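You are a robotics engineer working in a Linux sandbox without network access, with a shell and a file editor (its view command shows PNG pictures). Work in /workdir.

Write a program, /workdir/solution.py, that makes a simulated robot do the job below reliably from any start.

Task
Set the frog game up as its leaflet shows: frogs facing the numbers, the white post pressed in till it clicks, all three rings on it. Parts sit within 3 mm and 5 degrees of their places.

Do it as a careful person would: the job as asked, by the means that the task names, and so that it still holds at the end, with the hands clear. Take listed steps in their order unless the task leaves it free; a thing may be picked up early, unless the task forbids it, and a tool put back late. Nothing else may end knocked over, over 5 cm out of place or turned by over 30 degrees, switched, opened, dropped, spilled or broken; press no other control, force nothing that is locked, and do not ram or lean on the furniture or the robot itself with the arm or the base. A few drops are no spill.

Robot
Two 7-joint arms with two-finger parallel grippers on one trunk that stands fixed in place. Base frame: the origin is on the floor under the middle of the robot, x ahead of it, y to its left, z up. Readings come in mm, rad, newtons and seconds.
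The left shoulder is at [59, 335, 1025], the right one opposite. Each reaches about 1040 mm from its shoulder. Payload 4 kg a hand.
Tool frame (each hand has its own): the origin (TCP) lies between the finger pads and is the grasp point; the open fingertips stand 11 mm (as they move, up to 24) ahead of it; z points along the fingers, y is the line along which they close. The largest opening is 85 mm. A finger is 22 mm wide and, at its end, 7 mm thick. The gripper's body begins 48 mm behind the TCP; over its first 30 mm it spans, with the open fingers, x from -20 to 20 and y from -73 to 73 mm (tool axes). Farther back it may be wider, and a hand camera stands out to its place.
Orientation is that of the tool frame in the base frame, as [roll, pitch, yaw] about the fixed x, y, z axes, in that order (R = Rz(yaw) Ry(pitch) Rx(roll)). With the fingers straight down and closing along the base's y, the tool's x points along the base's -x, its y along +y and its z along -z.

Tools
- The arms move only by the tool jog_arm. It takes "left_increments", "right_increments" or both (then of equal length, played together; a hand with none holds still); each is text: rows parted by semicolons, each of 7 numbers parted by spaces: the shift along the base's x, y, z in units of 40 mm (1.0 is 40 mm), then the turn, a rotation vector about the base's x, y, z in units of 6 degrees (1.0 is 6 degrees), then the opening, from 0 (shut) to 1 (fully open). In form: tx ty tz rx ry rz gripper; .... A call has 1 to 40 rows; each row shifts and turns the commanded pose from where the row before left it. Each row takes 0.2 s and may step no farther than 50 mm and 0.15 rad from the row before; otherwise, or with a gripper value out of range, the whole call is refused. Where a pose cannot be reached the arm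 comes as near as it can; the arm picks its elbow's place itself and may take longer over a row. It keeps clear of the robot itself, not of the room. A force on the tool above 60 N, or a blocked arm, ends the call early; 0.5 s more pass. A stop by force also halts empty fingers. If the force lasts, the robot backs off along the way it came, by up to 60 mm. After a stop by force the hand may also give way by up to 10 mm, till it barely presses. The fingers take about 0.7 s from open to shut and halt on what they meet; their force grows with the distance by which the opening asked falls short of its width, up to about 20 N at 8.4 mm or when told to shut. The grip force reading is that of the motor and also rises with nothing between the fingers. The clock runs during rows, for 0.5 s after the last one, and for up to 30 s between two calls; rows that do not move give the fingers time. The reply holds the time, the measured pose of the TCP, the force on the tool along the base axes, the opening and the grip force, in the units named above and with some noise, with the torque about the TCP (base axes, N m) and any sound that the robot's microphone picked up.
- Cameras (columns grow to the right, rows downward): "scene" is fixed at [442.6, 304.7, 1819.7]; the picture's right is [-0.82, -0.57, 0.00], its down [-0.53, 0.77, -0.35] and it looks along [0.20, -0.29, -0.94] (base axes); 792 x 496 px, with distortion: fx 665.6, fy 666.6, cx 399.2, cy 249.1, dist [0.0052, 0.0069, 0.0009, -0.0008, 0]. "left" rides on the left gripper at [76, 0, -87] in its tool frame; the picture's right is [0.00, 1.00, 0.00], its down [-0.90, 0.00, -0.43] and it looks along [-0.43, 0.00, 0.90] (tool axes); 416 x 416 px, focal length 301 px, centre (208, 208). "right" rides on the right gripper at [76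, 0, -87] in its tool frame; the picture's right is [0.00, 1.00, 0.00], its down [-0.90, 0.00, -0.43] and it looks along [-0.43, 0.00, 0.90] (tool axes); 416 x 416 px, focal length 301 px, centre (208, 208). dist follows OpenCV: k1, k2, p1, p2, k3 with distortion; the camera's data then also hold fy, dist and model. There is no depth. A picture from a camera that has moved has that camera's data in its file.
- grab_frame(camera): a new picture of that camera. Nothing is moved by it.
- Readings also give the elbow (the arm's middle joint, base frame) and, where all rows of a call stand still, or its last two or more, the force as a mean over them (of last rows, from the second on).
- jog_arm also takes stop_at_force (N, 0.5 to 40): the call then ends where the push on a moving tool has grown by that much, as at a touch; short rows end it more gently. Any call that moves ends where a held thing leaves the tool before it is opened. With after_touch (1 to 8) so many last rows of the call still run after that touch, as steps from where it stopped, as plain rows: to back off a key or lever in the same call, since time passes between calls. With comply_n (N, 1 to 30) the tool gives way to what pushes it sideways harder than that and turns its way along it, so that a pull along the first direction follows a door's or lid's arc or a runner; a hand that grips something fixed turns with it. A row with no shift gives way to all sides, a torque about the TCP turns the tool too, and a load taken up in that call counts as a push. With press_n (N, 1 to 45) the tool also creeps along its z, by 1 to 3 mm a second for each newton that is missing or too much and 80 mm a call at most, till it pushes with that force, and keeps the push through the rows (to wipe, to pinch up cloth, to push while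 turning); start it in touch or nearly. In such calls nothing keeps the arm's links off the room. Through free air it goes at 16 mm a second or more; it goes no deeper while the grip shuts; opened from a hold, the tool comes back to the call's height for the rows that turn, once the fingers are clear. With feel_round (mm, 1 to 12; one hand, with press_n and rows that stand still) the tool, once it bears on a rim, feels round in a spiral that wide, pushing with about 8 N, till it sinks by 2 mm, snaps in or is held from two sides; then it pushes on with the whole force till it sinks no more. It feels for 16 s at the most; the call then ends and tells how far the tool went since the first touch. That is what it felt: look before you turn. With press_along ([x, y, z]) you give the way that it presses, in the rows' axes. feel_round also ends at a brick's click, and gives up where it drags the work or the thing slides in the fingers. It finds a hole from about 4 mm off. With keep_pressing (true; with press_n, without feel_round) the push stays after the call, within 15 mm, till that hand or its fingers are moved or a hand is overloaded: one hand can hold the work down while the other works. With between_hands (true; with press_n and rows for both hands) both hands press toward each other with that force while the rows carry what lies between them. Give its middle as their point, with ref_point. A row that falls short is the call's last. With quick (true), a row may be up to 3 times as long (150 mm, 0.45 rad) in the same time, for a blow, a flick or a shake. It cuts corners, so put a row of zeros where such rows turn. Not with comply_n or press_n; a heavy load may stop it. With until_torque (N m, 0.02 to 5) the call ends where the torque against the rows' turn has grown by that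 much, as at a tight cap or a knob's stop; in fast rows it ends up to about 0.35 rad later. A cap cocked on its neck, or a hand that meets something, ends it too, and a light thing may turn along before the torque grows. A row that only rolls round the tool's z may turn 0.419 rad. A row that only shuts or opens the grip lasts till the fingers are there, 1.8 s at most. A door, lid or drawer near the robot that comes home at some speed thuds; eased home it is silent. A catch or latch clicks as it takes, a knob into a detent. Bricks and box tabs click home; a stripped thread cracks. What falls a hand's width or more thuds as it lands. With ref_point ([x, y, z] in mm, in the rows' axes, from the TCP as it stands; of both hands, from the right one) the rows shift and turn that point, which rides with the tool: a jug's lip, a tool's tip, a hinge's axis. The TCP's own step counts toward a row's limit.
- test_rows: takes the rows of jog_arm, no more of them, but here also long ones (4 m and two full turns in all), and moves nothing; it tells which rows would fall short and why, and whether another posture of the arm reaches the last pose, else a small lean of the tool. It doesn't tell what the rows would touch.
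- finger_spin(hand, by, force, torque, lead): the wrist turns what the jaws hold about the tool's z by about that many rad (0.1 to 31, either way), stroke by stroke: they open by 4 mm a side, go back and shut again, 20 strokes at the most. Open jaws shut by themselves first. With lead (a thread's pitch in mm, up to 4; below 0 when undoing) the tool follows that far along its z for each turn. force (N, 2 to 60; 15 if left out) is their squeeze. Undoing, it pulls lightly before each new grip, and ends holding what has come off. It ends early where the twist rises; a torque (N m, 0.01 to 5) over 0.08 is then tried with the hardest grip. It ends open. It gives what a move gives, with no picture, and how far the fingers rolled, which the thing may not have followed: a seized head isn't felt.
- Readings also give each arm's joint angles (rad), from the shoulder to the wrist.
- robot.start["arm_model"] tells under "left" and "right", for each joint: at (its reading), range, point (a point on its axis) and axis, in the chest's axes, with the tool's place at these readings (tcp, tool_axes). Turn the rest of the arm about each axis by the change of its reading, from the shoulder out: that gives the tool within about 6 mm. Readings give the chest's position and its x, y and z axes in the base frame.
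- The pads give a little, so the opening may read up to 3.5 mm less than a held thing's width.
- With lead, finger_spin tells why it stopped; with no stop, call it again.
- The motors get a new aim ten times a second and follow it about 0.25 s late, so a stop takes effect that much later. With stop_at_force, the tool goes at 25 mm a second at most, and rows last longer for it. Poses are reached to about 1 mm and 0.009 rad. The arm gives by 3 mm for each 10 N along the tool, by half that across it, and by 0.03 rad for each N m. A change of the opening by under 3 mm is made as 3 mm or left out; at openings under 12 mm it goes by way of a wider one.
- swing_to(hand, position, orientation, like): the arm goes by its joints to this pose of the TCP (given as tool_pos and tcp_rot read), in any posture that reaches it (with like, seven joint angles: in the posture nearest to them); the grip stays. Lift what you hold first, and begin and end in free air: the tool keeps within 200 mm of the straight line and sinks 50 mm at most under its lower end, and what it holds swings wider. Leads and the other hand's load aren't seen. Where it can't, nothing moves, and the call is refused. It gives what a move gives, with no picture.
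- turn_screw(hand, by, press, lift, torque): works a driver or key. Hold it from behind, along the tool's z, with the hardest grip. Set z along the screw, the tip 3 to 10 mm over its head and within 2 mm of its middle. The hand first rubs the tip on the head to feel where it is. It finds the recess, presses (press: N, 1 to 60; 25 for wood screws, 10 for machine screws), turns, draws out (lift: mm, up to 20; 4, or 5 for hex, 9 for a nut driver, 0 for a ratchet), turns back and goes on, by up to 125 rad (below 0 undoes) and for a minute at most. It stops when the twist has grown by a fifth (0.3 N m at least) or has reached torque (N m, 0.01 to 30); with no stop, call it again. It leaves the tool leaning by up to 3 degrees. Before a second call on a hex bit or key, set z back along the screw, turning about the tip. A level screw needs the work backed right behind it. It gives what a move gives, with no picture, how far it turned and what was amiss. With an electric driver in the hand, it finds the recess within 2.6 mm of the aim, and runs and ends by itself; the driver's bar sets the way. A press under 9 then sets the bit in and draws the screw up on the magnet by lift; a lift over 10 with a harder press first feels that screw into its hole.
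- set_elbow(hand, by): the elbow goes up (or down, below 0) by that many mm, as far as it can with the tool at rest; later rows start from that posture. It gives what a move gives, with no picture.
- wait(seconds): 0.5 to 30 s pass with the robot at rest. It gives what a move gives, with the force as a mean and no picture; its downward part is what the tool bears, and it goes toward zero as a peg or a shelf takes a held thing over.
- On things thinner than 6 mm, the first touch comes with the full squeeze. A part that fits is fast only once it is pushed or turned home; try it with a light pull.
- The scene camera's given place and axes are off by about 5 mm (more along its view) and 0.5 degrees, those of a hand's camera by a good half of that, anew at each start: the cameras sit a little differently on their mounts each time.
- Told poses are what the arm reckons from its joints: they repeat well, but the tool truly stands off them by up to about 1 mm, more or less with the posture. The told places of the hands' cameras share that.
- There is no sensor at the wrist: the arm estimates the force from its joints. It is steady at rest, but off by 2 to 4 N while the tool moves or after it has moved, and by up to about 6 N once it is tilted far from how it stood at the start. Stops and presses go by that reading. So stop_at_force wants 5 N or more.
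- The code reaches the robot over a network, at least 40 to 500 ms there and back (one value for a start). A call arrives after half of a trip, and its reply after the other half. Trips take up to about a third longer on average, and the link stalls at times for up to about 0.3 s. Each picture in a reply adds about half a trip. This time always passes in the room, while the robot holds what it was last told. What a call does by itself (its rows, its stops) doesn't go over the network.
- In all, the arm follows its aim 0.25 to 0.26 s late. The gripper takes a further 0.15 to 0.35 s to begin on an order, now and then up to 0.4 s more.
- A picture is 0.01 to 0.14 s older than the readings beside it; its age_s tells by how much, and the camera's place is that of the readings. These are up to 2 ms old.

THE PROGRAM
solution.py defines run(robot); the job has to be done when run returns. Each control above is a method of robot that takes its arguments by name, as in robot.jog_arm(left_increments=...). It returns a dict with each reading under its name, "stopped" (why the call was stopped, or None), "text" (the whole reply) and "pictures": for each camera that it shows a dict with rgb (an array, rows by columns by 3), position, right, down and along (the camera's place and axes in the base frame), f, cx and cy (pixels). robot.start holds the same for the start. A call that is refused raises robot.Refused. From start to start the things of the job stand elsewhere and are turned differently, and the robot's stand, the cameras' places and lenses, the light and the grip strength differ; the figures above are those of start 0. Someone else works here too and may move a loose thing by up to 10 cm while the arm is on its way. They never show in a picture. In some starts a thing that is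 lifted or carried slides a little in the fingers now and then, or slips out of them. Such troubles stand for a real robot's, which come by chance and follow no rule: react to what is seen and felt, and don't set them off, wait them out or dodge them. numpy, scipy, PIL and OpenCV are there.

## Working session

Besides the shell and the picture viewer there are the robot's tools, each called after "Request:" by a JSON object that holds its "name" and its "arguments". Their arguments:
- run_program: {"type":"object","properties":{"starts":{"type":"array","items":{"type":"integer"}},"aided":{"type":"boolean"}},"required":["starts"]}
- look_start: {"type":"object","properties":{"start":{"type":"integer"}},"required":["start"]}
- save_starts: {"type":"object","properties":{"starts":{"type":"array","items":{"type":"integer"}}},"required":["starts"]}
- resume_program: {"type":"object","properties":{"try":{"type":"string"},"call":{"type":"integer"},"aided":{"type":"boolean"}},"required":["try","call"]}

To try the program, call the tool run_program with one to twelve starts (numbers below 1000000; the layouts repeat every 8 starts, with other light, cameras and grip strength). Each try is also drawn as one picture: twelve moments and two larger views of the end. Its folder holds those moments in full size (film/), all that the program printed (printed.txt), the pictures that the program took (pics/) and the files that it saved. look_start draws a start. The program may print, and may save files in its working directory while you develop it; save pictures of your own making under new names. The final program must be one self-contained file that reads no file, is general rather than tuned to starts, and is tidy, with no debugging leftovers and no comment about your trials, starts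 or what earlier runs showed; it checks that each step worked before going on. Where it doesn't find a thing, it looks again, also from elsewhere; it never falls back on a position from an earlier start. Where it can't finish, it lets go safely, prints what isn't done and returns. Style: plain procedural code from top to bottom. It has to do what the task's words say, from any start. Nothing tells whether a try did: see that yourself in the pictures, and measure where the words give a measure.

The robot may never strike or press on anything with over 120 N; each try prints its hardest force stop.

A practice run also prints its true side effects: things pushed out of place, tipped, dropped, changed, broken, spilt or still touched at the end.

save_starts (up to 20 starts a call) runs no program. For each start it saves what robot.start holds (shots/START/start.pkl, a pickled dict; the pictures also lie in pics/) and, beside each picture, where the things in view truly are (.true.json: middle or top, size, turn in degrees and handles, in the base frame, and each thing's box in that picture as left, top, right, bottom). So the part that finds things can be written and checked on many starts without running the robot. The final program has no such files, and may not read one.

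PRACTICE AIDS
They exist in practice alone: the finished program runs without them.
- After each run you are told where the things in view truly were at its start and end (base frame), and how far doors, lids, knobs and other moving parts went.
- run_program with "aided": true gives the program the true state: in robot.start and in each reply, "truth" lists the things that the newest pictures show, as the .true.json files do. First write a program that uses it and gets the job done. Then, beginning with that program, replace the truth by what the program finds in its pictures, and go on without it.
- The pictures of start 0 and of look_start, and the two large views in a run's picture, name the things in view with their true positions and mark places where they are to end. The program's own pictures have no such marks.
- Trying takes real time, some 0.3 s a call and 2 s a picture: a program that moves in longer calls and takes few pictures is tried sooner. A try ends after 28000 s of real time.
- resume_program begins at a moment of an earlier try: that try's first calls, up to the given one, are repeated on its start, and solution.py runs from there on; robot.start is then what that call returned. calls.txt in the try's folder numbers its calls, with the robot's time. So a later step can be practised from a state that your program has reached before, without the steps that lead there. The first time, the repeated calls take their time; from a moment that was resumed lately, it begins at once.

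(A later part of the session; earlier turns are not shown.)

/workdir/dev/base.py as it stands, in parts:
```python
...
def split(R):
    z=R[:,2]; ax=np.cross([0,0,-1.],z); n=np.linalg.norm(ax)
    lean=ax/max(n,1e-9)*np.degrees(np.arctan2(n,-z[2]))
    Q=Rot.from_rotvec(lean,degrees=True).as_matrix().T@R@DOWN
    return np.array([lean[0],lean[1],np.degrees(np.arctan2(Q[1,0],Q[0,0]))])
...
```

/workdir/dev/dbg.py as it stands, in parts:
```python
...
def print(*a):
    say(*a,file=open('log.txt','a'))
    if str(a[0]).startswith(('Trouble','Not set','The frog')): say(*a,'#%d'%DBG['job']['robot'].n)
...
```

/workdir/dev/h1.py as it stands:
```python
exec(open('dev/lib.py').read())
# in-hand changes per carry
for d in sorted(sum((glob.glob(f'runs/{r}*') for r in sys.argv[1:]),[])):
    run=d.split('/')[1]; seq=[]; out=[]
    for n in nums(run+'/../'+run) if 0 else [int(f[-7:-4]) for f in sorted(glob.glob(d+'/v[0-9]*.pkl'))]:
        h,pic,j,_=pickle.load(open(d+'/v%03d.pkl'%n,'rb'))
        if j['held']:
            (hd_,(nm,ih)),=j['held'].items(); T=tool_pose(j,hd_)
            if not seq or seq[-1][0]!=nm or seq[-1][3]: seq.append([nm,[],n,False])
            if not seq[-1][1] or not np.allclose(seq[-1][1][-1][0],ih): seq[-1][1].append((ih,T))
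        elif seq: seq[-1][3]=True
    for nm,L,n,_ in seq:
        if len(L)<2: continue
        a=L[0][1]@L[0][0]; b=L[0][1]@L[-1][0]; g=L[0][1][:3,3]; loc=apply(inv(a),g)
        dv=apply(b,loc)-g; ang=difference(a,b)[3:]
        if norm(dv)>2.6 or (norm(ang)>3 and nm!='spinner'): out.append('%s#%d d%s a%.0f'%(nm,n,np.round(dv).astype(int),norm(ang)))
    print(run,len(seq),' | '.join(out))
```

Request:
{"name": "run_program", "arguments": {"starts": [40,41,42,43,44,45,46,47,48,49,50,51]}}

```text
start 40: the program ran to its end; ended at 955 s after 395 calls; force stops 0; side effects: none; picture: runs/023_start40/film.png
truly, at the start (base frame, mm): frog game box middle [739.0, -10.0, 786.0], turned -85.0 degrees; red back board middle [719.0, -281.0, 804.0], turned -86.0 degrees; blue side board middle [666.0, -265.0, 791.0], turned -86.0 degrees; brass bridge middle [539.0, -161.0, 761.0], turned -116.0 degrees; blue side board middle [614.0, -269.0, 791.0], turned -86.0 degrees; brass bridge middle [673.0, -435.0, 761.0], turned -55.0 degrees; big brass frog middle [755.0, 268.0, 772.0], turned -59.0 degrees; small brass frog middle [746.0, 349.0, 763.0], turned -65.0 degrees; small brass frog middle [744.0, 158.0, 763.0], turned -100.0 degrees; paddle spinner middle [553.0, 141.0, 755.0], turned -110.0 degrees; throwing ring middle [686.0, 356.0, 744.0], turned -78.0 degrees; throwing ring middle [659.0, 258.0, 744.0], turned -94.0 degrees; throwing ring middle [589.0, 54.0, 744.0], turned -71.0 degrees; white ring post middle [633.0, -367.0, 775.0], turned -86.0 degrees; board holder middle [667.0, -285.0, 750.0], turned -86.0 degrees
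truly, at the end (base frame, mm): frog game box middle [705.0, -21.0, 786.0], turned -112.0 degrees; red back board middle [789.0, -54.0, 852.0], turned -112.0 degrees; blue side board middle [757.0, 66.0, 839.0], turned -22.0 degrees; brass bridge middle [663.0, -70.0, 816.0], turned -112.0 degrees; blue side board middle [682.0, -119.0, 839.0], turned -22.0 degrees; brass bridge middle [708.0, 44.0, 816.0], turned 68.0 degrees; big brass frog middle [747.0, -38.0, 836.0], turned -112.0 degrees; small brass frog middle [773.0, 15.0, 827.0], turned -112.0 degrees; small brass frog middle [730.0, -93.0, 827.0], turned -112.0 degrees; paddle spinner middle [685.0, -14.0, 824.0], turned -112.0 degrees; throwing ring middle [600.0, -79.0, 817.0], turned -87.0 degrees; throwing ring middle [600.0, -79.0, 808.0], turned -100.0 degrees; throwing ring middle [600.0, -79.0, 826.0], turned -61.0 degrees; white ring post middle [599.0, -78.0, 822.0], turned -88.0 degrees; brass roof knob middle [640.0, -540.0, 752.0], turned -90.0 degrees; board holder middle [667.0, -285.0, 750.0], turned -86.0 degrees
The frog game is set up. #395

start 41: the program ran to its end; ended at 1012 s after 400 calls; force stops 0; side effects: none; picture: runs/023_start41/film.png
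truly, at the start (base frame, mm): frog game box middle [719.0, -15.0, 786.0], turned -69.0 degrees; red back board middle [745.0, -269.0, 804.0], turned -69.0 degrees; blue side board middle [690.0, -269.0, 791.0], turned -69.0 degrees; brass bridge middle [547.0, -154.0, 761.0], turned -99.0 degrees; blue side board middle [641.0, -288.0, 791.0], turned -69.0 degrees; brass bridge middle [545.0, -353.0, 761.0], turned -74.0 degrees; big brass frog middle [782.0, 205.0, 772.0], turned -90.0 degrees; small brass frog middle [764.0, 274.0, 763.0], turned -80.0 degrees; small brass frog middle [711.0, 158.0, 763.0], turned -99.0 degrees; paddle spinner middle [632.0, 358.0, 755.0], turned -100.0 degrees; throwing ring middle [710.0, 297.0, 744.0], turned -72.0 degrees; throwing ring middle [638.0, 274.0, 744.0], turned -128.0 degrees; throwing ring middle [563.0, 193.0, 744.0], turned -76.0 degrees; white ring post middle [688.0, -377.0, 775.0], turned -69.0 degrees; board holder middle [697.0, -288.0, 750.0], turned -69.0 degrees
truly, at the end (base frame, mm): frog game box middle [673.0, -29.0, 786.0], turned -78.0 degrees; red back board middle [762.0, -10.0, 852.0], turned -78.0 degrees; blue side board middle [667.0, 72.0, 839.0], turned 12.0 degrees; brass bridge middle [640.0, 26.0, 816.0], turned -77.0 degrees; blue side board middle [711.0, -123.0, 839.0], turned 12.0 degrees; brass bridge middle [666.0, -93.0, 816.0], turned -78.0 degrees; big brass frog middle [718.0, -19.0, 836.0], turned -78.0 degrees; small brass frog middle [735.0, -75.0, 827.0], turned -78.0 degrees; small brass frog middle [709.0, 38.0, 827.0], turned -78.0 degrees; paddle spinner middle [653.0, -35.0, 824.0], turned -77.0 degrees; throwing ring middle [619.0, -137.0, 808.0], turned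 -68.0 degrees; throwing ring middle [619.0, -137.0, 817.0], turned -133.0 degrees; throwing ring middle [618.0, -136.0, 826.0], turned -107.0 degrees; white ring post middle [618.0, -136.0, 822.0], turned -67.0 degrees; brass roof knob middle [640.0, -540.0, 752.0], turned -90.0 degrees; board holder middle [697.0, -288.0, 750.0], turned -69.0 degrees
The frog game is set up. #400

start 42: the program ran to its end; ended at 1043 s after 427 calls; force stops 0; side effects: none; picture: runs/023_start42/film.png
truly, at the start (base frame, mm): frog game box middle [739.0, -4.0, 786.0], turned -83.0 degrees; red back board middle [763.0, -293.0, 804.0], turned -90.0 degrees; blue side board middle [711.0, -274.0, 791.0], turned -90.0 degrees; brass bridge middle [537.0, -134.0, 761.0], turned -73.0 degrees; blue side board middle [659.0, -274.0, 791.0], turned -90.0 degrees; brass bridge middle [584.0, -387.0, 761.0], turned -75.0 degrees; big brass frog middle [727.0, 239.0, 772.0], turned -91.0 degrees; small brass frog middle [766.0, 322.0, 763.0], turned -95.0 degrees; small brass frog middle [830.0, 187.0, 763.0], turned -65.0 degrees; paddle spinner middle [528.0, 221.0, 755.0], turned -91.0 degrees; throwing ring middle [592.0, 315.0, 744.0], turned -88.0 degrees; throwing ring middle [636.0, 267.0, 744.0], turned -82.0 degrees; throwing ring middle [603.0, 175.0, 744.0], turned -62.0 degrees; white ring post middle [671.0, -374.0, 775.0], turned -90.0 degrees; board holder middle [711.0, -294.0, 750.0], turned -90.0 degrees
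truly, at the end (base frame, mm): frog game box middle [694.0, -1.0, 786.0], turned -111.0 degrees; red back board middle [779.0, -33.0, 852.0], turned -110.0 degrees; blue side board middle [674.0, -100.0, 839.0], turned -21.0 degrees; brass bridge middle [696.0, 63.0, 816.0], turned -110.0 degrees; blue side board middle [744.0, 87.0, 839.0], turned -21.0 degrees; brass bridge middle [653.0, -52.0, 816.0], turned -111.0 degrees; big brass frog middle [737.0, -17.0, 836.0], turned -111.0 degrees; small brass frog middle [720.0, -73.0, 827.0], turned -110.0 degrees; small brass frog middle [761.0, 35.0, 827.0], turned -110.0 degrees; paddle spinner middle [674.0, 6.0, 824.0], turned -110.0 degrees; throwing ring middle [590.0, -62.0, 826.0], turned -83.0 degrees; throwing ring middle [590.0, -60.0, 808.0], turned -80.0 degrees; throwing ring middle [590.0, -61.0, 817.0], turned -64.0 degrees; white ring post middle [590.0, -61.0, 822.0], turned -97.0 degrees; brass roof knob middle [640.0, -540.0, 752.0], turned -90.0 degrees; board holder middle [710.0, -294.0, 750.0], turned -90.0 degrees
Trouble: the big frog is not where it was. #105
The frog game is set up. #427

start 43: the program ran to its end; ended at 1122 s after 447 calls; force stops 0; side effects: none; picture: runs/023_start43/film.png
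truly, at the start (base frame, mm): frog game box middle [740.0, -11.0, 786.0], turned -95.0 degrees; red back board middle [722.0, -279.0, 804.0], turned -80.0 degrees; blue side board middle [667.0, -268.0, 791.0], turned -80.0 degrees; brass bridge middle [539.0, -203.0, 761.0], turned -115.0 degrees; blue side board middle [616.0, -277.0, 791.0], turned -80.0 degrees; brass bridge middle [542.0, -357.0, 761.0], turned -96.0 degrees; big brass frog middle [720.0, 248.0, 772.0], turned -52.0 degrees; small brass frog middle [783.0, 371.0, 763.0], turned -76.0 degrees; small brass frog middle [703.0, 155.0, 763.0], turned -112.0 degrees; paddle spinner middle [550.0, 237.0, 755.0], turned -79.0 degrees; throwing ring middle [678.0, 358.0, 744.0], turned -97.0 degrees; throwing ring middle [547.0, 172.0, 744.0], turned -84.0 degrees; throwing ring middle [581.0, 88.0, 744.0], turned -52.0 degrees; white ring post middle [645.0, -374.0, 775.0], turned -80.0 degrees; board holder middle [671.0, -288.0, 750.0], turned -80.0 degrees
truly, at the end (base frame, mm): frog game box middle [696.0, -24.0, 786.0], turned -104.0 degrees; red back board middle [784.0, -45.0, 852.0], turned -104.0 degrees; blue side board middle [735.0, 70.0, 839.0], turned -14.0 degrees; brass bridge middle [661.0, -78.0, 816.0], turned -104.0 degrees; blue side board middle [688.0, -125.0, 839.0], turned -14.0 degrees; brass bridge middle [690.0, 41.0, 816.0], turned -103.0 degrees; big brass frog middle [740.0, -35.0, 836.0], turned -104.0 degrees; small brass frog middle [731.0, -92.0, 827.0], turned -104.0 degrees; small brass frog middle [758.0, 21.0, 827.0], turned -104.0 degrees; paddle spinner middle [675.0, -19.0, 824.0], turned -104.0 degrees; throwing ring middle [598.0, -95.0, 808.0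], turned -93.0 degrees; throwing ring middle [599.0, -96.0, 826.0], turned -67.0 degrees; throwing ring middle [599.0, -96.0, 817.0], turned -58.0 degrees; white ring post middle [599.0, -95.0, 822.0], turned -74.0 degrees; brass roof knob middle [640.0, -540.0, 752.0], turned -90.0 degrees; board holder middle [671.0, -288.0, 750.0], turned -80.0 degrees
Trouble: the small frog 1 did not go into its seat. #94
Trouble: the big frog is not where it was. #126
The frog game is set up. #447

start 44: the program ran to its end; ended at 1017 s after 396 calls; force stops 0; side effects: none; picture: runs/023_start44/film.png
truly, at the start (base frame, mm): frog game box middle [737.0, -10.0, 786.0], turned -89.0 degrees; red back board middle [746.0, -278.0, 804.0], turned -105.0 degrees; blue side board middle [702.0, -245.0, 791.0], turned -105.0 degrees; brass bridge middle [559.0, -220.0, 761.0], turned -71.0 degrees; blue side board middle [651.0, -231.0, 791.0], turned -105.0 degrees; brass bridge middle [537.0, -330.0, 761.0], turned -111.0 degrees; big brass frog middle [720.0, 247.0, 772.0], turned -103.0 degrees; small brass frog middle [777.0, 374.0, 763.0], turned -102.0 degrees; small brass frog middle [710.0, 172.0, 763.0], turned -94.0 degrees; paddle spinner middle [602.0, 208.0, 755.0], turned -82.0 degrees; throwing ring middle [621.0, 345.0, 744.0], turned -107.0 degrees; throwing ring middle [617.0, 271.0, 744.0], turned -103.0 degrees; throwing ring middle [525.0, 80.0, 744.0], turned -96.0 degrees; white ring post middle [636.0, -330.0, 775.0], turned -105.0 degrees; board holder middle [696.0, -264.0, 750.0], turned -105.0 degrees
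truly, at the end (base frame, mm): frog game box middle [692.0, -24.0, 786.0], turned -105.0 degrees; red back board middle [780.0, -47.0, 852.0], turned -105.0 degrees; blue side board middle [682.0, -125.0, 839.0], turned -15.0 degrees; brass bridge middle [656.0, -78.0, 816.0], turned -105.0 degrees; blue side board middle [734.0, 68.0, 839.0], turned -15.0 degrees; brass bridge middle [688.0, 40.0, 816.0], turned -105.0 degrees; big brass frog middle [736.0, -36.0, 836.0], turned -105.0 degrees; small brass frog middle [726.0, -93.0, 827.0], turned -104.0 degrees; small brass frog middle [755.0, 19.0, 827.0], turned -105.0 degrees; paddle spinner middle [672.0, -19.0, 824.0], turned -105.0 degrees; throwing ring middle [595.0, -94.0, 808.0], turned -107.0 degrees; throwing ring middle [595.0, -94.0, 817.0], turned -104.0 degrees; throwing ring middle [594.0, -94.0, 826.0], turned -134.0 degrees; white ring post middle [594.0, -94.0, 822.0], turned -72.0 degrees; brass roof knob middle [640.0, -540.0, 752.0], turned -90.0 degrees; board holder middle [696.0, -264.0, 750.0], turned -105.0 degrees
The frog game is set up. #396

start 45: the program ran to its end; ended at 952 s after 399 calls; force stops 0; side effects: none; picture: runs/023_start45/film.png
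truly, at the start (base frame, mm): frog game box middle [745.0, -21.0, 786.0], turned -73.0 degrees; red back board middle [764.0, -278.0, 804.0], turned -67.0 degrees; blue side board middle [708.0, -280.0, 791.0], turned -67.0 degrees; brass bridge middle [569.0, -227.0, 761.0], turned -93.0 degrees; blue side board middle [660.0, -300.0, 791.0], turned -67.0 degrees; brass bridge middle [526.0, -309.0, 761.0], turned -103.0 degrees; big brass frog middle [747.0, 260.0, 772.0], turned -70.0 degrees; small brass frog middle [727.0, 367.0, 763.0], turned -78.0 degrees; small brass frog middle [738.0, 163.0, 763.0], turned -61.0 degrees; paddle spinner middle [662.0, 223.0, 755.0], turned -80.0 degrees; throwing ring middle [671.0, 386.0, 744.0], turned -74.0 degrees; throwing ring middle [646.0, 292.0, 744.0], turned -109.0 degrees; throwing ring middle [549.0, 170.0, 744.0], turned -69.0 degrees; white ring post middle [710.0, -388.0, 775.0], turned -67.0 degrees; board holder middle [716.0, -298.0, 750.0], turned -67.0 degrees
truly, at the end (base frame, mm): frog game box middle [699.0, -35.0, 786.0], turned -76.0 degrees; red back board middle [787.0, -13.0, 852.0], turned -76.0 degrees; blue side board middle [691.0, 67.0, 839.0], turned 14.0 degrees; brass bridge middle [664.0, 20.0, 816.0], turned -76.0 degrees; blue side board middle [738.0, -128.0, 839.0], turned 14.0 degrees; brass bridge middle [693.0, -98.0, 816.0], turned -76.0 degrees; big brass frog middle [743.0, -24.0, 836.0], turned -77.0 degrees; small brass frog middle [761.0, -79.0, 827.0], turned -77.0 degrees; small brass frog middle [734.0, 34.0, 827.0], turned -77.0 degrees; paddle spinner middle [679.0, -40.0, 824.0], turned -76.0 degrees; throwing ring middle [647.0, -143.0, 808.0], turned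 -75.0 degrees; throwing ring middle [646.0, -143.0, 817.0], turned -101.0 degrees; throwing ring middle [646.0, -143.0, 826.0], turned -97.0 degrees; white ring post middle [646.0, -142.0, 822.0], turned -76.0 degrees; brass roof knob middle [640.0, -540.0, 752.0], turned -90.0 degrees; board holder middle [716.0, -298.0, 750.0], turned -67.0 degrees
The frog game is set up. #399

start 46: the program ran to its end; ended at 983 s after 394 calls; force stops 0; side effects: none; picture: runs/023_start46/film.png
truly, at the start (base frame, mm): frog game box middle [739.0, -33.0, 786.0], turned -70.0 degrees; red back board middle [791.0, -358.0, 804.0], turned -123.0 degrees; blue side board middle [758.0, -314.0, 791.0], turned -123.0 degrees; brass bridge middle [551.0, -183.0, 761.0], turned -114.0 degrees; blue side board middle [714.0, -286.0, 791.0], turned -123.0 degrees; brass bridge middle [600.0, -260.0, 761.0], turned -123.0 degrees; big brass frog middle [741.0, 253.0, 772.0], turned -104.0 degrees; small brass frog middle [696.0, 344.0, 763.0], turned -72.0 degrees; small brass frog middle [758.0, 148.0, 763.0], turned -87.0 degrees; paddle spinner middle [615.0, 208.0, 755.0], turned -98.0 degrees; throwing ring middle [608.0, 309.0, 744.0], turned -69.0 degrees; throwing ring middle [707.0, 157.0, 744.0], turned -77.0 degrees; throwing ring middle [565.0, 91.0, 744.0], turned -114.0 degrees; white ring post middle [670.0, -376.0, 775.0], turned -123.0 degrees; board holder middle [747.0, -330.0, 750.0], turned -123.0 degrees
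truly, at the end (base frame, mm): frog game box middle [692.0, -45.0, 786.0], turned -97.0 degrees; red back board middle [783.0, -56.0, 852.0], turned -97.0 degrees; blue side board middle [696.0, -147.0, 839.0], turned -7.0 degrees; brass bridge middle [664.0, -103.0, 816.0], turned -97.0 degrees; blue side board middle [721.0, 52.0, 839.0], turned -7.0 degrees; brass bridge middle [680.0, 18.0, 816.0], turned -97.0 degrees; big brass frog middle [738.0, -51.0, 836.0], turned -97.0 degrees; small brass frog middle [750.0, 6.0, 827.0], turned -97.0 degrees; small brass frog middle [735.0, -109.0, 827.0], turned -97.0 degrees; paddle spinner middle [672.0, -43.0, 824.0], turned -97.0 degrees; throwing ring middle [605.0, -128.0, 817.0], turned -63.0 degrees; throwing ring middle [605.0, -129.0, 808.0], turned -72.0 degrees; throwing ring middle [605.0, -128.0, 826.0], turned -117.0 degrees; white ring post middle [605.0, -127.0, 822.0], turned -121.0 degrees; brass roof knob middle [640.0, -540.0, 752.0], turned -90.0 degrees; short lantern candle middle [625.0, -620.0, 771.0], turned -90.0 degrees
The frog game is set up. #394

start 47: the program ran to its end; ended at 1147 s after 452 calls; force stops 0; side effects: none; picture: runs/023_start47/film.png
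truly, at the start (base frame, mm): frog game box middle [768.0, -8.0, 786.0], turned -91.0 degrees; red back board middle [768.0, -320.0, 804.0], turned -80.0 degrees; blue side board middle [713.0, -310.0, 791.0], turned -80.0 degrees; brass bridge middle [573.0, -211.0, 761.0], turned -121.0 degrees; blue side board middle [662.0, -319.0, 791.0], turned -80.0 degrees; brass bridge middle [547.0, -382.0, 761.0], turned -67.0 degrees; big brass frog middle [779.0, 273.0, 772.0], turned -78.0 degrees; small brass frog middle [715.0, 391.0, 763.0], turned -85.0 degrees; small brass frog middle [613.0, 47.0, 763.0], turned -62.0 degrees; paddle spinner middle [636.0, 202.0, 755.0], turned -70.0 degrees; throwing ring middle [652.0, 383.0, 744.0], turned -76.0 degrees; throwing ring middle [697.0, 245.0, 744.0], turned -55.0 degrees; throwing ring middle [555.0, 191.0, 744.0], turned -66.0 degrees; white ring post middle [691.0, -415.0, 775.0], turned -80.0 degrees; board holder middle [717.0, -329.0, 750.0], turned -80.0 degrees
truly, at the end (base frame, mm): frog game box middle [735.0, -40.0, 786.0], turned -112.0 degrees; red back board middle [819.0, -74.0, 852.0], turned -112.0 degrees; blue side board middle [788.0, 46.0, 839.0], turned -23.0 degrees; brass bridge middle [739.0, 25.0, 816.0], turned -112.0 degrees; blue side board middle [712.0, -138.0, 839.0], turned -22.0 degrees; brass bridge middle [692.0, -88.0, 816.0], turned 68.0 degrees; big brass frog middle [778.0, -57.0, 836.0], turned -113.0 degrees; small brass frog middle [804.0, -5.0, 827.0], turned -113.0 degrees; small brass frog middle [759.0, -112.0, 827.0], turned -112.0 degrees; paddle spinner middle [715.0, -32.0, 824.0], turned -112.0 degrees; throwing ring middle [630.0, -96.0, 817.0],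 turned -67.0 degrees; throwing ring middle [630.0, -97.0, 808.0], turned -68.0 degrees; throwing ring middle [629.0, -97.0, 826.0], turned -67.0 degrees; white ring post middle [629.0, -95.0, 822.0], turned -82.0 degrees; brass roof knob middle [640.0, -540.0, 752.0], turned -90.0 degrees; board holder middle [717.0, -330.0, 750.0], turned -80.0 degrees
Trouble: the ring 1 slipped out of the fingers. #397
The frog game is set up. #452

start 48: the program ran to its end; ended at 986 s after 398 calls; force stops 0; side effects: none; picture: runs/023_start48/film.png
truly, at the start (base frame, mm): frog game box middle [739.0, -10.0, 786.0], turned -85.0 degrees; red back board middle [719.0, -281.0, 804.0], turned -86.0 degrees; blue side board middle [666.0, -265.0, 791.0], turned -86.0 degrees; brass bridge middle [539.0, -161.0, 761.0], turned -116.0 degrees; blue side board middle [614.0, -269.0, 791.0], turned -86.0 degrees; brass bridge middle [673.0, -435.0, 761.0], turned -55.0 degrees; big brass frog middle [755.0, 268.0, 772.0], turned -59.0 degrees; small brass frog middle [746.0, 349.0, 763.0], turned -65.0 degrees; small brass frog middle [744.0, 158.0, 763.0], turned -100.0 degrees; paddle spinner middle [553.0, 141.0, 755.0], turned -110.0 degrees; throwing ring middle [686.0, 356.0, 744.0], turned -78.0 degrees; throwing ring middle [659.0, 258.0, 744.0], turned -94.0 degrees; throwing ring middle [589.0, 54.0, 744.0], turned -71.0 degrees; white ring post middle [633.0, -367.0, 775.0], turned -86.0 degrees
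truly, at the end (base frame, mm): frog game box middle [694.0, -24.0, 786.0], turned -113.0 degrees; red back board middle [777.0, -60.0, 852.0], turned -113.0 degrees; blue side board middle [748.0, 61.0, 839.0], turned -23.0 degrees; brass bridge middle [698.0, 40.0, 816.0], turned -113.0 degrees; blue side board middle [669.0, -122.0, 839.0], turned -23.0 degrees; brass bridge middle [650.0, -72.0, 816.0], turned 67.0 degrees; big brass frog middle [736.0, -43.0, 836.0], turned -113.0 degrees; small brass frog middle [762.0, 9.0, 827.0], turned -113.0 degrees; small brass frog middle [717.0, -97.0, 827.0], turned -113.0 degrees; paddle spinner middle [674.0, -16.0, 824.0], turned -113.0 degrees; throwing ring middle [588.0, -80.0, 808.0], turned -72.0 degrees; throwing ring middle [587.0, -79.0, 817.0], turned -90.0 degrees; throwing ring middle [587.0, -79.0, 826.0], turned -74.0 degrees; white ring post middle [587.0, -79.0, 822.0], turned -80.0 degrees; brass roof knob middle [640.0, -540.0, 752.0], turned -90.0 degrees; board holder middle [668.0, -285.0, 750.0], turned -86.0 degrees
The frog game is set up. #398

start 49: the program ran to its end; ended at 1097 s after 454 calls; force stops 0; side effects: none; picture: runs/023_start49/film.png
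truly, at the start (base frame, mm): frog game box middle [719.0, -15.0, 786.0], turned -69.0 degrees; red back board middle [745.0, -269.0, 804.0], turned -69.0 degrees; blue side board middle [690.0, -269.0, 791.0], turned -69.0 degrees; brass bridge middle [547.0, -154.0, 761.0], turned -99.0 degrees; blue side board middle [641.0, -288.0, 791.0], turned -69.0 degrees; brass bridge middle [545.0, -353.0, 761.0], turned -74.0 degrees; big brass frog middle [782.0, 205.0, 772.0], turned -90.0 degrees; small brass frog middle [764.0, 274.0, 763.0], turned -80.0 degrees; small brass frog middle [711.0, 158.0, 763.0], turned -99.0 degrees; paddle spinner middle [632.0, 358.0, 755.0], turned -100.0 degrees; throwing ring middle [710.0, 297.0, 744.0], turned -72.0 degrees; throwing ring middle [638.0, 274.0, 744.0], turned -128.0 degrees; throwing ring middle [563.0, 193.0, 744.0], turned -76.0 degrees; white ring post middle [688.0, -377.0, 775.0], turned -69.0 degrees; board holder middle [697.0, -288.0, 750.0], turned -69.0 degrees
truly, at the end (base frame, mm): frog game box middle [674.0, -29.0, 786.0], turned -78.0 degrees; red back board middle [763.0, -10.0, 852.0], turned -78.0 degrees; blue side board middle [669.0, 72.0, 839.0], turned 12.0 degrees; brass bridge middle [641.0, 27.0, 816.0], turned -78.0 degrees; blue side board middle [712.0, -123.0, 839.0], turned 12.0 degrees; brass bridge middle [667.0, -93.0, 816.0], turned -77.0 degrees; big brass frog middle [719.0, -19.0, 836.0], turned -78.0 degrees; small brass frog middle [736.0, -75.0, 827.0], turned -78.0 degrees; small brass frog middle [711.0, 39.0, 827.0], turned -78.0 degrees; paddle spinner middle [654.0, -35.0, 824.0], turned -78.0 degrees; throwing ring middle [619.0, -135.0, 808.0], turned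 -70.0 degrees; throwing ring middle [620.0, -137.0, 817.0], turned -143.0 degrees; throwing ring middle [620.0, -136.0, 826.0], turned -98.0 degrees; white ring post middle [619.0, -135.0, 822.0], turned -73.0 degrees; brass roof knob middle [640.0, -540.0, 752.0], turned -90.0 degrees; board holder middle [697.0, -288.0, 750.0], turned -69.0 degrees
Trouble: the big frog slipped out of the fingers. #110
The frog game is set up. #454

start 50: the program ran to its end; ended at 1002 s after 398 calls; force stops 0; side effects: none; picture: runs/023_start50/film.png
truly, at the start (base frame, mm): frog game box middle [739.0, -4.0, 786.0], turned -83.0 degrees; red back board middle [763.0, -293.0, 804.0], turned -90.0 degrees; blue side board middle [711.0, -274.0, 791.0], turned -90.0 degrees; brass bridge middle [537.0, -134.0, 761.0], turned -73.0 degrees; blue side board middle [659.0, -274.0, 791.0], turned -90.0 degrees; brass bridge middle [584.0, -387.0, 761.0], turned -75.0 degrees; big brass frog middle [727.0, 239.0, 772.0], turned -91.0 degrees; small brass frog middle [766.0, 322.0, 763.0], turned -95.0 degrees; small brass frog middle [830.0, 187.0, 763.0], turned -65.0 degrees; paddle spinner middle [528.0, 221.0, 755.0], turned -91.0 degrees; throwing ring middle [592.0, 315.0, 744.0], turned -88.0 degrees; throwing ring middle [636.0, 267.0, 744.0], turned -82.0 degrees; throwing ring middle [603.0, 175.0, 744.0], turned -62.0 degrees; white ring post middle [671.0, -374.0, 775.0], turned -90.0 degrees; board holder middle [711.0, -294.0, 750.0], turned -90.0 degrees
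truly, at the end (base frame, mm): frog game box middle [695.0, -1.0, 786.0], turned -110.0 degrees; red back board middle [781.0, -32.0, 852.0], turned -110.0 degrees; blue side board middle [676.0, -100.0, 839.0], turned -20.0 degrees; brass bridge middle [696.0, 64.0, 816.0], turned -110.0 degrees; blue side board middle [745.0, 88.0, 839.0], turned -20.0 degrees; brass bridge middle [655.0, -50.0, 816.0], turned -111.0 degrees; big brass frog middle [738.0, -17.0, 836.0], turned -110.0 degrees; small brass frog middle [722.0, -73.0, 827.0], turned -110.0 degrees; small brass frog middle [763.0, 36.0, 827.0], turned -111.0 degrees; paddle spinner middle [675.0, 7.0, 824.0], turned -110.0 degrees; throwing ring middle [591.0, -61.0, 826.0], turned -89.0 degrees; throwing ring middle [592.0, -61.0, 808.0], turned -85.0 degrees; throwing ring middle [591.0, -61.0, 817.0], turned -63.0 degrees; white ring post middle [591.0, -60.0, 822.0], turned -98.0 degrees; brass roof knob middle [640.0, -540.0, 752.0], turned -90.0 degrees; board holder middle [711.0, -294.0, 750.0], turned -90.0 degrees
The frog game is set up. #398

start 51: the program ran to its end; ended at 1118 s after 426 calls; force stops 0; side effects: none; picture: runs/023_start51/film.png
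truly, at the start (base frame, mm): frog game box middle [740.0, -11.0, 786.0], turned -95.0 degrees; red back board middle [722.0, -278.0, 804.0], turned -80.0 degrees; blue side board middle [667.0, -268.0, 791.0], turned -80.0 degrees; brass bridge middle [539.0, -202.0, 761.0], turned -115.0 degrees; blue side board middle [616.0, -277.0, 791.0], turned -80.0 degrees; brass bridge middle [542.0, -357.0, 761.0], turned -96.0 degrees; big brass frog middle [720.0, 248.0, 772.0], turned -51.0 degrees; small brass frog middle [782.0, 371.0, 763.0], turned -76.0 degrees; small brass frog middle [703.0, 155.0, 763.0], turned -112.0 degrees; paddle spinner middle [549.0, 237.0, 755.0], turned -79.0 degrees; throwing ring middle [678.0, 358.0, 744.0], turned -97.0 degrees; throwing ring middle [547.0, 173.0, 744.0], turned -84.0 degrees; throwing ring middle [581.0, 88.0, 744.0], turned -52.0 degrees; white ring post middle [646.0, -373.0, 775.0], turned -80.0 degrees; board holder middle [671.0, -288.0, 750.0], turned -80.0 degrees
truly, at the end (base frame, mm): frog game box middle [696.0, -23.0, 786.0], turned -110.0 degrees; red back board middle [781.0, -54.0, 852.0], turned -110.0 degrees; blue side board middle [745.0, 66.0, 839.0], turned -20.0 degrees; brass bridge middle [655.0, -73.0, 816.0], turned -110.0 degrees; blue side board middle [677.0, -122.0, 839.0], turned -20.0 degrees; brass bridge middle [697.0, 41.0, 816.0], turned -110.0 degrees; big brass frog middle [739.0, -39.0, 836.0], turned -110.0 degrees; small brass frog middle [723.0, -94.0, 827.0], turned -110.0 degrees; small brass frog middle [763.0, 14.0, 827.0], turned -110.0 degrees; paddle spinner middle [676.0, -16.0, 824.0], turned -110.0 degrees; throwing ring middle [592.0, -84.0, 808.0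], turned -108.0 degrees; throwing ring middle [592.0, -84.0, 826.0], turned -64.0 degrees; throwing ring middle [592.0, -84.0, 817.0], turned -50.0 degrees; white ring post middle [592.0, -83.0, 822.0], turned -83.0 degrees; brass roof knob middle [640.0, -540.0, 752.0], turned -90.0 degrees; board holder middle [671.0, -288.0, 750.0], turned -80.0 degrees
Trouble: the ring 1 slipped out of the fingers. #372
The frog game is set up. #426
```

```bash
cd /workdir; for s in 42 43 47 49 51; do echo "--- $s"; grep -E "forget|identify|NOT SIT|Trouble|NO WATCH|STOPOVER" runs/023_start$s/log.txt | cut -c1-170; done; echo; awk '/#8[3-9]|#9[0-9]|#10[0-9]/' runs/023_start43/log.txt | cut -c1-200 | head -40; python dev/h1.py 023
```

```text
--- 42
  #105 forget big frog (727.2 238.0 740.2 | -0.8 0.0 0.0)
Trouble: the big frog is not where it was.
  #128 identify big frog [790. 175. 772.] -> (797.7 171.2 740.1 | 1.0 0.0 -0.0) tilt 0 score 0.77 
--- 43
Trouble: the small frog 1 did not go into its seat.
  #126 forget big frog (721.3 248.6 739.7 | 38.1 0.0 -0.0)
Trouble: the big frog is not where it was.
  #149 identify big frog [654. 299. 772.] -> (654.9 303.9 739.9 | 34.3 0.0 0.0) tilt 0 score 0.74 
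--- 47
== red board right cost 7.1 w8 lean 30>30 STOPOVER (610.0 -360.0 739.9 | 0.0 0.0 0.0) t 519.8 call 205
  NO WATCHER
  #397 forget ring 1 (555.8 191.6 762.1 | 0.7 0.0 0.0)
Trouble: the ring 1 slipped out of the fingers.
  #421 identify ring 1 [556. 192. 744.] -> (556.3 190.8 739.9 | 50.7 -0.0 -0.0) tilt 0 score 0.75 
--- 49
  #110 forget big frog (759.4 122.9 828.3 | 4.2 0.1 -0.3)
Trouble: the big frog slipped out of the fingers.
  #133 identify big frog [778. 158. 773.] -> (782.9 160.9 740.7 | 15.6 0.0 0.0) tilt 0 score 0.72 
== big frog left cost 6.6 w46 lean 20>20 STOPOVER (771.3 225.7 740.6 | 30.0 0.0 0.0) t 377.7 call 133
--- 51
  #372 forget ring 1 (565.9 58.3 820.7 | 6.4 0.0 0.2)
Trouble: the ring 1 slipped out of the fingers.
  #396 identify ring 1 [560.  94. 745.] -> (560.5 93.4 739.9 | 45.9 -0.0 0.0) tilt 0 score 0.72 

  #84 fit box 0.77 [0.27 0.10 0.05 0.03 0.01 -0.06]
  #84 held small frog 1 0.75 [0.57 0.23 0.42 0.04 0.01 0.16]
  #84 held small frog 1 0.75 [0.57 0.23 0.42 0.04 0.01 0.16]
  #84 fit small frog 1 0.75 [-0.06 0.09 -0.38 0.12 -0.29 0.09]; box 0.72 [-1.05 -0.27 -0.19 0.02 0.04 0.09]
  #88 fit box 0.75 [0.07 0.07 0.11 0.02 -0.00 -0.07]
  #88 held small frog 1 0.72 [-0.23 -0.15 0.53 0.10 0.42 0.04]
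  #88 held small frog 1 0.72 [-0.22 -0.14 0.64 0.12 0.51 0.02]
  #88 fit small frog 1 0.71 [-0.06 0.04 -0.42 0.09 -0.31 -0.03]; box 0.75 [-1.27 -0.35 -0.09 -0.01 0.04 0.06]
    #91 off seat [0.00 -0.18 3.83 0.10 0.03 -0.04] [0.1, -0.2, 0.5]
    #92 jog_a [('press', 12)] [-3.5, 1.2, 10.6] 30.4 
    #92 off seat [0.41 -0.35 0.57 -0.11 -0.55 0.11] [-3.5, 1.2, 10.6]
  #94 fit box 0.74 [0.21 0.13 0.10 0.02 -0.02 -0.06]
  #94 held small frog 1 0.73 [0.81 0.21 0.42 -0.03 -0.43 -0.02]
  #94 held small frog 1 0.85 [-6.87 -0.03 -3.96 -0.17 7.36 0.05]
  #94 fit small frog 1 0.75 [1.14 0.06 2.43 -0.07 0.03 0.04]; box 0.74 [-1.00 -0.35 -0.11 -0.00 -0.02 0.03]
survey #104 box 697 -25 804 -14; red board 722 -280 745 10; holder 670 -288 740 10; blue board 1 667 -269 745 10; blue board 2 616 -278 745 10; spinner 550 237 754 10; post 645 -375 747 14; ring 1 582
  #109 fit box 0.77 [0.03 0.28 0.02 0.03 0.00 -0.07]
  #109 held small frog 1 0.64 [1.43 -0.21 1.17 0.05 -2.02 0.11]
  #109 held small frog 1 0.84 [4.94 -0.23 2.50 0.03 -7.00 -0.04]
  #109 fit small frog 1 0.84 [-0.05 -0.02 -0.34 0.01 -0.26 -0.11]; box 0.76 [-0.72 -0.20 -0.26 -0.00 0.04 0.05]
023_start40 13 small frog 2#84 d[-1  0  1] a4
023_start41 13 small frog 1#83 d[0 0 1] a4
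023_start42 13 small frog 1#57 d[-1  0  1] a4 | bridge 2#220 d[-1 -1 -2] a3 | red board#247 d[-1 -1 -5] a4 | blue board 1#300 d[-1  0 -6] a1
023_start43 13 
023_start44 13 small frog 2#58 d[  4  -1 -13] a1 | small frog 1#84 d[-1  0  1] a4 | bridge 2#165 d[  1   3 -14] a1 | blue board 1#271 d[ 1  1 -3] a2
023_start45 13 
023_start46 13 
023_start47 14 
023_start48 13 small frog 2#85 d[0 0 0] a4 | big frog#113 d[ 1  0 -1] a4 | red board#220 d[ 1  0 -3] a0
023_start49 14 small frog 1#84 d[0 0 1] a4 | blue board 1#302 d[ 1  0 -6] a2 | blue board 2#330 d[  4   1 -26] a1
023_start50 13 
023_start51 13 spinner#134 d[ 0  0 -3] a0 | bridge 2#188 d[ 1  0 -3] a1
```

```bash
cd /workdir; python - <<'E'
import re,glob,numpy as np
for f in sorted(glob.glob('runs/02[23]*/log.txt')):
    L=[(m[1],m[2],float(m[3]),np.array(m[4].split(),float)) for m in re.finditer(r'#(\d+) held (.*?) (-?\d\.\d\d) \[(.*?)\]',open(f).read())]
    for a,b in zip(L[::2],L[1::2]):
        if np.linalg.norm(a[3][:3]-b[3][:3])>2.5 and b[2]>a[2]-0.02: print(f[5:16],a[0],a[1],a[2],b[2],a[3].round(1),b[3].round(1))
E
```

```text
022_start19 166 small frog 1 0.73 0.77 [ 0.  -0.5  0.3  0.  -0.3 -0. ] [-2.6 -0.4 -0.2  0.1  3.4 -0.2]
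022_start19 170 small frog 1 0.75 0.81 [-0.2 -0.3 -0.2  0.  -0.2 -0. ] [-2.8 -0.3 -0.7  0.   3.6 -0.1]
022_start19 510 post 0.73 0.72 [-0.4  0.4 -0.7 -0.1 -0.6 -0.2] [-14.8   0.3   4.3  -0.   17.3  -0.2]
022_start19 513 post 0.64 0.74 [ 0.4 -0.1 -0.3  0.2 -0.5  0.1] [ 2.4 -0.1 -2.8  0.  -4.6  0.1]
022_start23 420 bridge 2 0.48 0.54 [-0.2  0.2  1.2 -0.1  0.   0.1] [-0.1  1.2 -2.2  2.   0.1  0.2]
022_start23 466 red board 0.69 0.83 [-1.8 -0.  -1.5 -0.8  1.4  0.1] [ 2.  -1.8 -5.3 -1.5 -0.4  0. ]
022_start23 553 post 0.18 0.54 [-0.5 -0.4 -0.  -0.1  0.6  0.2] [ -9.3  -0.1 -14.    0.    2.8   0.1]
022_start23 574 post 0.29 0.47 [ 0.4  0.  -0.2  0.  -1.7  0. ] [ 8.9 -0.5 14.4  0.3 -8.3  0.4]
022_start25 178 small frog 1 0.69 0.67 [-0.4 -0.2  0.2  0.1 -0.3  0. ] [-3.3 -0.2 -0.1  0.1  4.3 -0. ]
023_start40 85 small frog 2 0.7 0.71 [ 0.3 -0.4  0.   0.1 -0.6  0.3] [-2.7 -0.4 -0.1  0.2  4.2  0.2]
023_start40 89 small frog 2 0.69 0.74 [-0.3  0.2  0.5  0.   0.1  0. ] [-3.4  0.2  0.3  0.1  4.9 -0.1]
023_start40 253 blue board 1 0.86 0.85 [0.  0.6 0.3 0.4 0.2 0. ] [-0.2  4.2  1.8  2.8  0.3  0.1]
023_start43 94 small frog 1 0.73 0.85 [ 0.8  0.2  0.4 -0.  -0.4 -0. ] [-6.9 -0.  -4.  -0.2  7.4  0. ]
023_start43 109 small frog 1 0.64 0.84 [ 1.4 -0.2  1.2  0.  -2.   0.1] [ 4.9 -0.2  2.5  0.  -7.  -0. ]
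023_start44 59 small frog 2 0.12 0.82 [ 1.6 -0.1  2.2  0.  -3.5  0. ] [  3.1   0.1 -13.3   0.1   1.4   0. ]
023_start44 166 bridge 2 0.18 0.52 [-0.3 -1.8 -0.4 -1.3  0.3 -0.1] [ -0.9  -2.4 -14.2   0.3   0.5  -0.2]
023_start45 84 small frog 1 0.73 0.72 [ 0.5 -0.   0.4  0.1 -0.6  0.2] [-2.7 -0.1  0.3 -0.   4.7 -0.2]
023_start45 88 small frog 1 0.72 0.71 [-0.1  0.2 -0.3  0.1 -0.   0.2] [-3.3  0.1 -0.4 -0.   5.2 -0.3]
023_start45 286 blue board 2 0.78 0.83 [ 0.5  0.9  0.4  0.7 -0.1 -0.1] [ 0.3 -1.4 -1.2 -0.7  0.  -0. ]
023_start49 303 blue board 1 0.67 0.75 [ 1.5  1.1 -3.6  1.  -0.8  0.4] [-0.6  2.  -5.8  1.1  0.8 -0.2]
023_start49 331 blue board 2 0.29 0.73 [-0.6 -2.8 -0.2 -2.1  0.   0.3] [  0.5  -4.8 -25.3  -0.8  -0.1   0.1]
023_start51 87 small frog 1 0.73 0.72 [ 0.3  0.1 -0.2  0.3 -0.2  0.2] [-3.1  0.1  0.   0.3  5.9  0.1]
```

```bash
cd /workdir; grep -E "feel_|\('press', 7\)" runs/02[13]*/log.txt | cut -c1-200 | head -30; for s in 40 41 45; do awk '/^== small/{n++} /^== big/{exit} n==2' runs/023_start$s/log.txt | cut -c1-150; done
```

```text
runs/021_start28/log.txt:    #68 jog_a [('press', 7)] [-1.0, -0.7, 4.3] 30.3 
runs/021_start28/log.txt:    #69 jog_a [('press', 12), ('feel_', 4)] [-2.9, -1.9, 0.6] 30.3 the left went: [-2.3, 0.9, -9.3] | stopped in row 3 (left hand): it sank and bears again, or is held from tw
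runs/021_start28/log.txt:    #96 jog_a [('press', 7)] [-0.9, -2.2, 5.0] 30.3 
runs/021_start28/log.txt:    #97 jog_a [('press', 12), ('feel_', 4)] [-2.9, -2.6, 1.1] 30.3 the left went: [-1.8, 1.1, -9.6] | stopped in row 3 (left hand): it sank and bears again, or is held from tw
runs/021_start28/log.txt:    #287 jog_a [('press', 7)] [-3.7, -0.5, 5.9] 8.1 
runs/021_start28/log.txt:    #288 jog_a [('press', 12), ('feel_', 4)] [-3.9, 1.0, -2.0] 8.1 the right went: [-2.1, -3.4, -11.3] | stopped in row 3 (right hand): it sank and bears again, or is held fro
runs/021_start28/log.txt:    #315 jog_a [('press', 7)] [-0.7, -0.7, -1.1] 8.1 
runs/021_start29/log.txt:    #92 jog_a [('press', 7)] [1.0, -1.0, 5.7] 30.3 
runs/021_start29/log.txt:    #93 jog_a [('press', 12), ('feel_', 4)] [-0.2, 0.4, 0.4] 30.3 the left went: [-1.8, -0.1, -9.3] | stopped in row 3 (left hand): it sank and bears again, or is held from tw
runs/021_start29/log.txt:    #280 jog_a [('press', 7)] [-2.4, -0.8, 7.2] 8.1 
runs/021_start29/log.txt:    #281 jog_a [('press', 12), ('feel_', 4)] [-2.1, -1.1, 1.5] 8.1 the right went: [-0.4, -3.6, -11.2] | stopped in row 3 (right hand): it sank and bears again, or is held fro
runs/021_start29/log.txt:    #308 jog_a [('press', 7)] [-1.1, -0.5, 6.5] 8.1 
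runs/021_start29/log.txt:    #309 jog_a [('press', 12), ('feel_', 4)] [-1.6, -2.2, 1.5] 8.1 the right went: [-1.6, 0.6, -10.7] | stopped in row 3 (right hand): it sank and bears again, or is held from
runs/021_start30/log.txt:    #92 jog_a [('press', 7)] [-2.0, -0.1, 5.9] 30.4 
runs/021_start30/log.txt:    #93 jog_a [('press', 12), ('feel_', 4)] [-0.5, -2.0, -0.1] 30.4 the left went: [-2.0, 0.3, -9.4] | stopped in row 3 (left hand): it sank and bears again, or is held from t
runs/021_start30/log.txt:    #220 jog_a [('press', 7)] [-3.4, -0.9, 4.6] 16.0 
runs/021_start30/log.txt:    #345 jog_a [('press', 7)] [-4.1, -2.5, 7.7] 8.0 
runs/021_start31/log.txt:    #68 jog_a [('press', 7)] [0.1, -1.2, -1.4] 30.4 
runs/021_start31/log.txt:    #225 jog_a [('press', 7)] [0.8, -1.3, 5.9] 7.9 
runs/021_start31/log.txt:    #302 jog_a [('press', 7)] [-2.0, 0.0, 6.5] 7.9 
runs/021_start31/log.txt:    #303 jog_a [('press', 12), ('feel_', 4)] [2.7, 0.3, 0.9] 7.9 the right went: [-2.4, -1.4, 0.6] | stopped in row 3 (right hand): it sank and bears again, or is held from tw
runs/021_start32/log.txt:    #96 jog_a [('press', 7)] [-1.4, 1.7, 5.7] 30.4 
runs/021_start32/log.txt:    #97 jog_a [('press', 12), ('feel_', 4)] [0.4, 1.1, -0.5] 30.4 the left went: [-1.7, 1.6, -9.5] | stopped in row 3 (left hand): it sank and bears again, or is held from two
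runs/021_start33/log.txt:    #90 jog_a [('press', 7)] [0.0, -1.2, 4.8] 30.3 
runs/021_start33/log.txt:    #91 jog_a [('press', 12), ('feel_', 4)] [-1.3, -1.8, -0.3] 30.3 the left went: [-2.9, -0.5, -7.7] | stopped in row 3 (left hand): it sank and bears again, or is held from 
runs/021_start33/log.txt:    #277 jog_a [('press', 7)] [-3.6, -2.7, 6.9] 8.1 
runs/021_start33/log.txt:    #278 jog_a [('press', 12), ('feel_', 4)] [-0.9, -1.5, 2.7] 8.1 the right went: [-0.7, -0.8, -9.4] | stopped in row 3 (right hand): it sank and bears again, or is held from
runs/021_start34/log.txt:    #67 jog_a [('press', 7)] [-2.6, 1.4, 6.0] 30.2 
runs/021_start34/log.txt:    #68 jog_a [('press', 12), ('feel_', 4)] [-1.0, 0.6, 1.6] 30.2 the left went: [-3.2, 0.9, -8.0] | stopped in row 3 (left hand): it sank and bears again, or is held from two
runs/021_start34/log.txt:    #255 jog_a [('press', 7)] [-0.3, -0.1, 2.0] 7.9 
== small frog 2 left cost 0.4 w30 lean 20>20  t 253.6 call 74
  #76 fit small frog 2 0.76 [0.34 -0.04 0.08 0.00 -0.01 -1.94]
  #85 fit box 0.66 [-0.24 0.61 -0.00 -0.01 0.00 -0.01]
  #85 held small frog 2 0.70 [0.31 -0.42 0.02 0.14 -0.55 0.29]
  #85 held small frog 2 0.71 [-2.67 -0.38 -0.11 0.20 4.21 0.15]
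  #85 fit small frog 2 0.70 [0.01 0.02 0.01 0.04 -0.00 0.16]; box 0.69 [0.18 0.63 -0.16 -0.01 -0.01 -0.01]
  #89 fit box 0.67 [0.36 0.65 0.01 -0.00 0.01 0.01]
  #89 held small frog 2 0.69 [-0.32 0.16 0.46 0.04 0.07 0.05]
  #89 held small frog 2 0.74 [-3.39 0.19 0.28 0.11 4.88 -0.12]
  #89 fit small frog 2 0.73 [0.01 0.06 0.11 0.10 0.09 -0.07]; box 0.70 [-0.12 0.67 0.05 0.02 0.00 -0.03]
    #92 off seat [0.55 0.13 9.23 0.06 -0.28 -0.17] [-1.4, -1.9, 5.2]
    #93 jog_a [('press', 7)] [-1.4, -2.0, 5.2] 30.4 
    #93 off seat [0.55 0.13 9.23 0.06 -0.28 -0.17] [-1.4, -2.0, 5.2]
    #94 jog_a [('press', 12), ('feel_', 4)] [-1.8, -1.9, 0.1] 30.4 the left went: [-2.1, 1.4, -9.7] | stopped in row 3 (left hand): it sank and bears 
    #94 off seat [-1.65 0.43 -0.35 -0.31 -0.57 -0.05] [-1.8, -1.9, 0.1]
    #95 jog_a [('press', 12)] [-7.5, 1.0, 10.5] 30.4 
    #95 off seat [-1.29 0.44 -0.44 -0.25 -0.85 0.09] [-7.5, 1.0, 10.5]
  #97 fit box 0.70 [-0.36 0.41 0.02 -0.01 0.00 0.06]
  #97 held small frog 2 0.80 [1.02 -0.18 0.81 0.09 1.84 -0.02]
  #97 held small frog 2 0.81 [0.77 -0.17 0.85 0.11 2.28 -0.02]
  #97 fit small frog 2 0.79 [0.26 -0.00 0.27 0.02 -0.21 -0.01]; box 0.71 [0.21 0.62 0.02 -0.00 -0.02 -0.01]
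== small frog 1 left cost 0.2 w30 lean 20>20  t 253.2 call 73
  #75 fit small frog 1 0.72 [-0.11 -0.55 -0.06 0.00 -0.00 0.06]
  #84 fit box 0.78 [0.25 1.02 -0.30 0.02 0.03 -0.07]
  #84 held small frog 1 0.80 [0.33 0.20 1.04 -0.06 -0.62 0.11]
  #84 held small frog 1 0.80 [0.33 0.20 1.04 -0.06 -0.62 0.11]
  #84 fit small frog 1 0.81 [0.00 0.02 0.12 0.01 0.13 0.04]; box 0.77 [-1.33 -0.79 0.75 0.04 0.11 0.09]
  #88 fit box 0.79 [-0.53 2.32 -0.39 0.00 -0.00 -0.06]
  #88 held small frog 1 0.76 [-2.00 0.07 -0.74 -0.02 3.81 -0.02]
  #88 held small frog 1 0.76 [-1.97 0.07 -0.56 -0.02 3.96 -0.03]
  #88 fit small frog 1 0.81 [0.03 0.01 0.26 0.00 0.20 -0.01]; box 0.79 [-1.13 -0.75 -0.04 -0.02 0.01 0.06]
    #91 off seat [0.14 -0.49 9.41 -0.20 -0.23 0.13] [-1.8, 1.0, 5.8]
    #92 jog_a [('press', 7)] [-1.5, 0.9, 5.7] 30.4 
    #92 off seat [0.12 -0.58 9.41 -0.20 -0.23 0.13] [-1.5, 0.9, 5.7]
    #93 jog_a [('press', 12), ('feel_', 4)] [-0.4, 1.1, 0.8] 30.4 the left went: [-2.1, 0.1, -8.4] | stopped in row 3 (left hand): it sank and bears a
    #93 off seat [-1.80 0.00 1.10 -0.46 -0.12 0.01] [-0.4, 1.1, 0.8]
    #94 jog_a [('press', 12)] [-3.3, 2.8, 9.1] 30.4 
    #94 off seat [-1.40 -0.33 -0.09 -0.56 -0.23 -0.03] [-3.3, 2.8, 9.1]
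  #96 fit box 0.77 [0.12 0.94 -0.26 0.00 -0.00 -0.04]
  #96 held small frog 1 0.76 [1.62 0.04 0.69 0.05 -0.44 0.05]
  #96 held small frog 1 0.76 [1.54 0.05 0.80 0.07 -0.21 0.07]
  #96 fit small frog 1 0.77 [-0.50 0.02 0.06 0.05 0.88 -0.02]; box 0.78 [-0.84 -0.80 0.20 -0.01 -0.01 0.06]
== small frog 1 left cost 0.2 w30 lean 20>20  t 241.9 call 73
  #75 fit small frog 1 0.78 [-0.21 0.27 0.00 -0.00 -0.00 -0.86]
  #84 fit box 0.74 [-0.46 1.24 -0.27 0.01 -0.00 -0.09]
  #84 held small frog 1 0.73 [0.50 -0.00 0.43 0.14 -0.59 0.21]
  #84 held small frog 1 0.72 [-2.67 -0.14 0.34 -0.01 4.67 -0.17]
  #84 fit small frog 1 0.72 [0.04 0.09 0.22 0.13 0.22 0.11]; box 0.76 [-0.54 0.19 0.46 0.05 0.01 0.03]
  #88 fit box 0.75 [-0.19 1.11 -0.31 -0.01 0.00 -0.03]
  #88 held small frog 1 0.72 [-0.07 0.24 -0.29 0.13 -0.03 0.22]
  #88 held small frog 1 0.71 [-3.28 0.07 -0.45 -0.05 5.18 -0.34]
  #88 fit small frog 1 0.73 [-0.05 0.05 0.02 0.07 0.13 0.03]; box 0.76 [-0.66 0.17 -0.06 0.01 -0.02 0.05]
    #91 off seat [-0.11 0.74 3.53 0.18 0.14 0.01] [-1.6, -0.7, -0.3]
    #92 jog_a [('press', 12)] [-5.1, -0.5, 10.5] 30.4 
    #92 off seat [0.50 -0.05 0.66 -0.20 -0.37 0.10] [-5.1, -0.5, 10.5]
  #94 fit box 0.73 [-0.04 1.04 -0.20 -0.02 0.01 -0.07]
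  #94 held small frog 1 0.77 [-0.36 -0.11 0.04 -0.01 0.65 0.01]
  #94 held small frog 1 0.77 [-0.36 -0.11 0.04 -0.01 0.65 0.01]
  #94 fit small frog 1 0.79 [-0.34 -0.08 -0.05 -0.12 0.53 -0.05]; box 0.75 [-0.75 0.07 0.13 -0.01 0.02 0.08]
```

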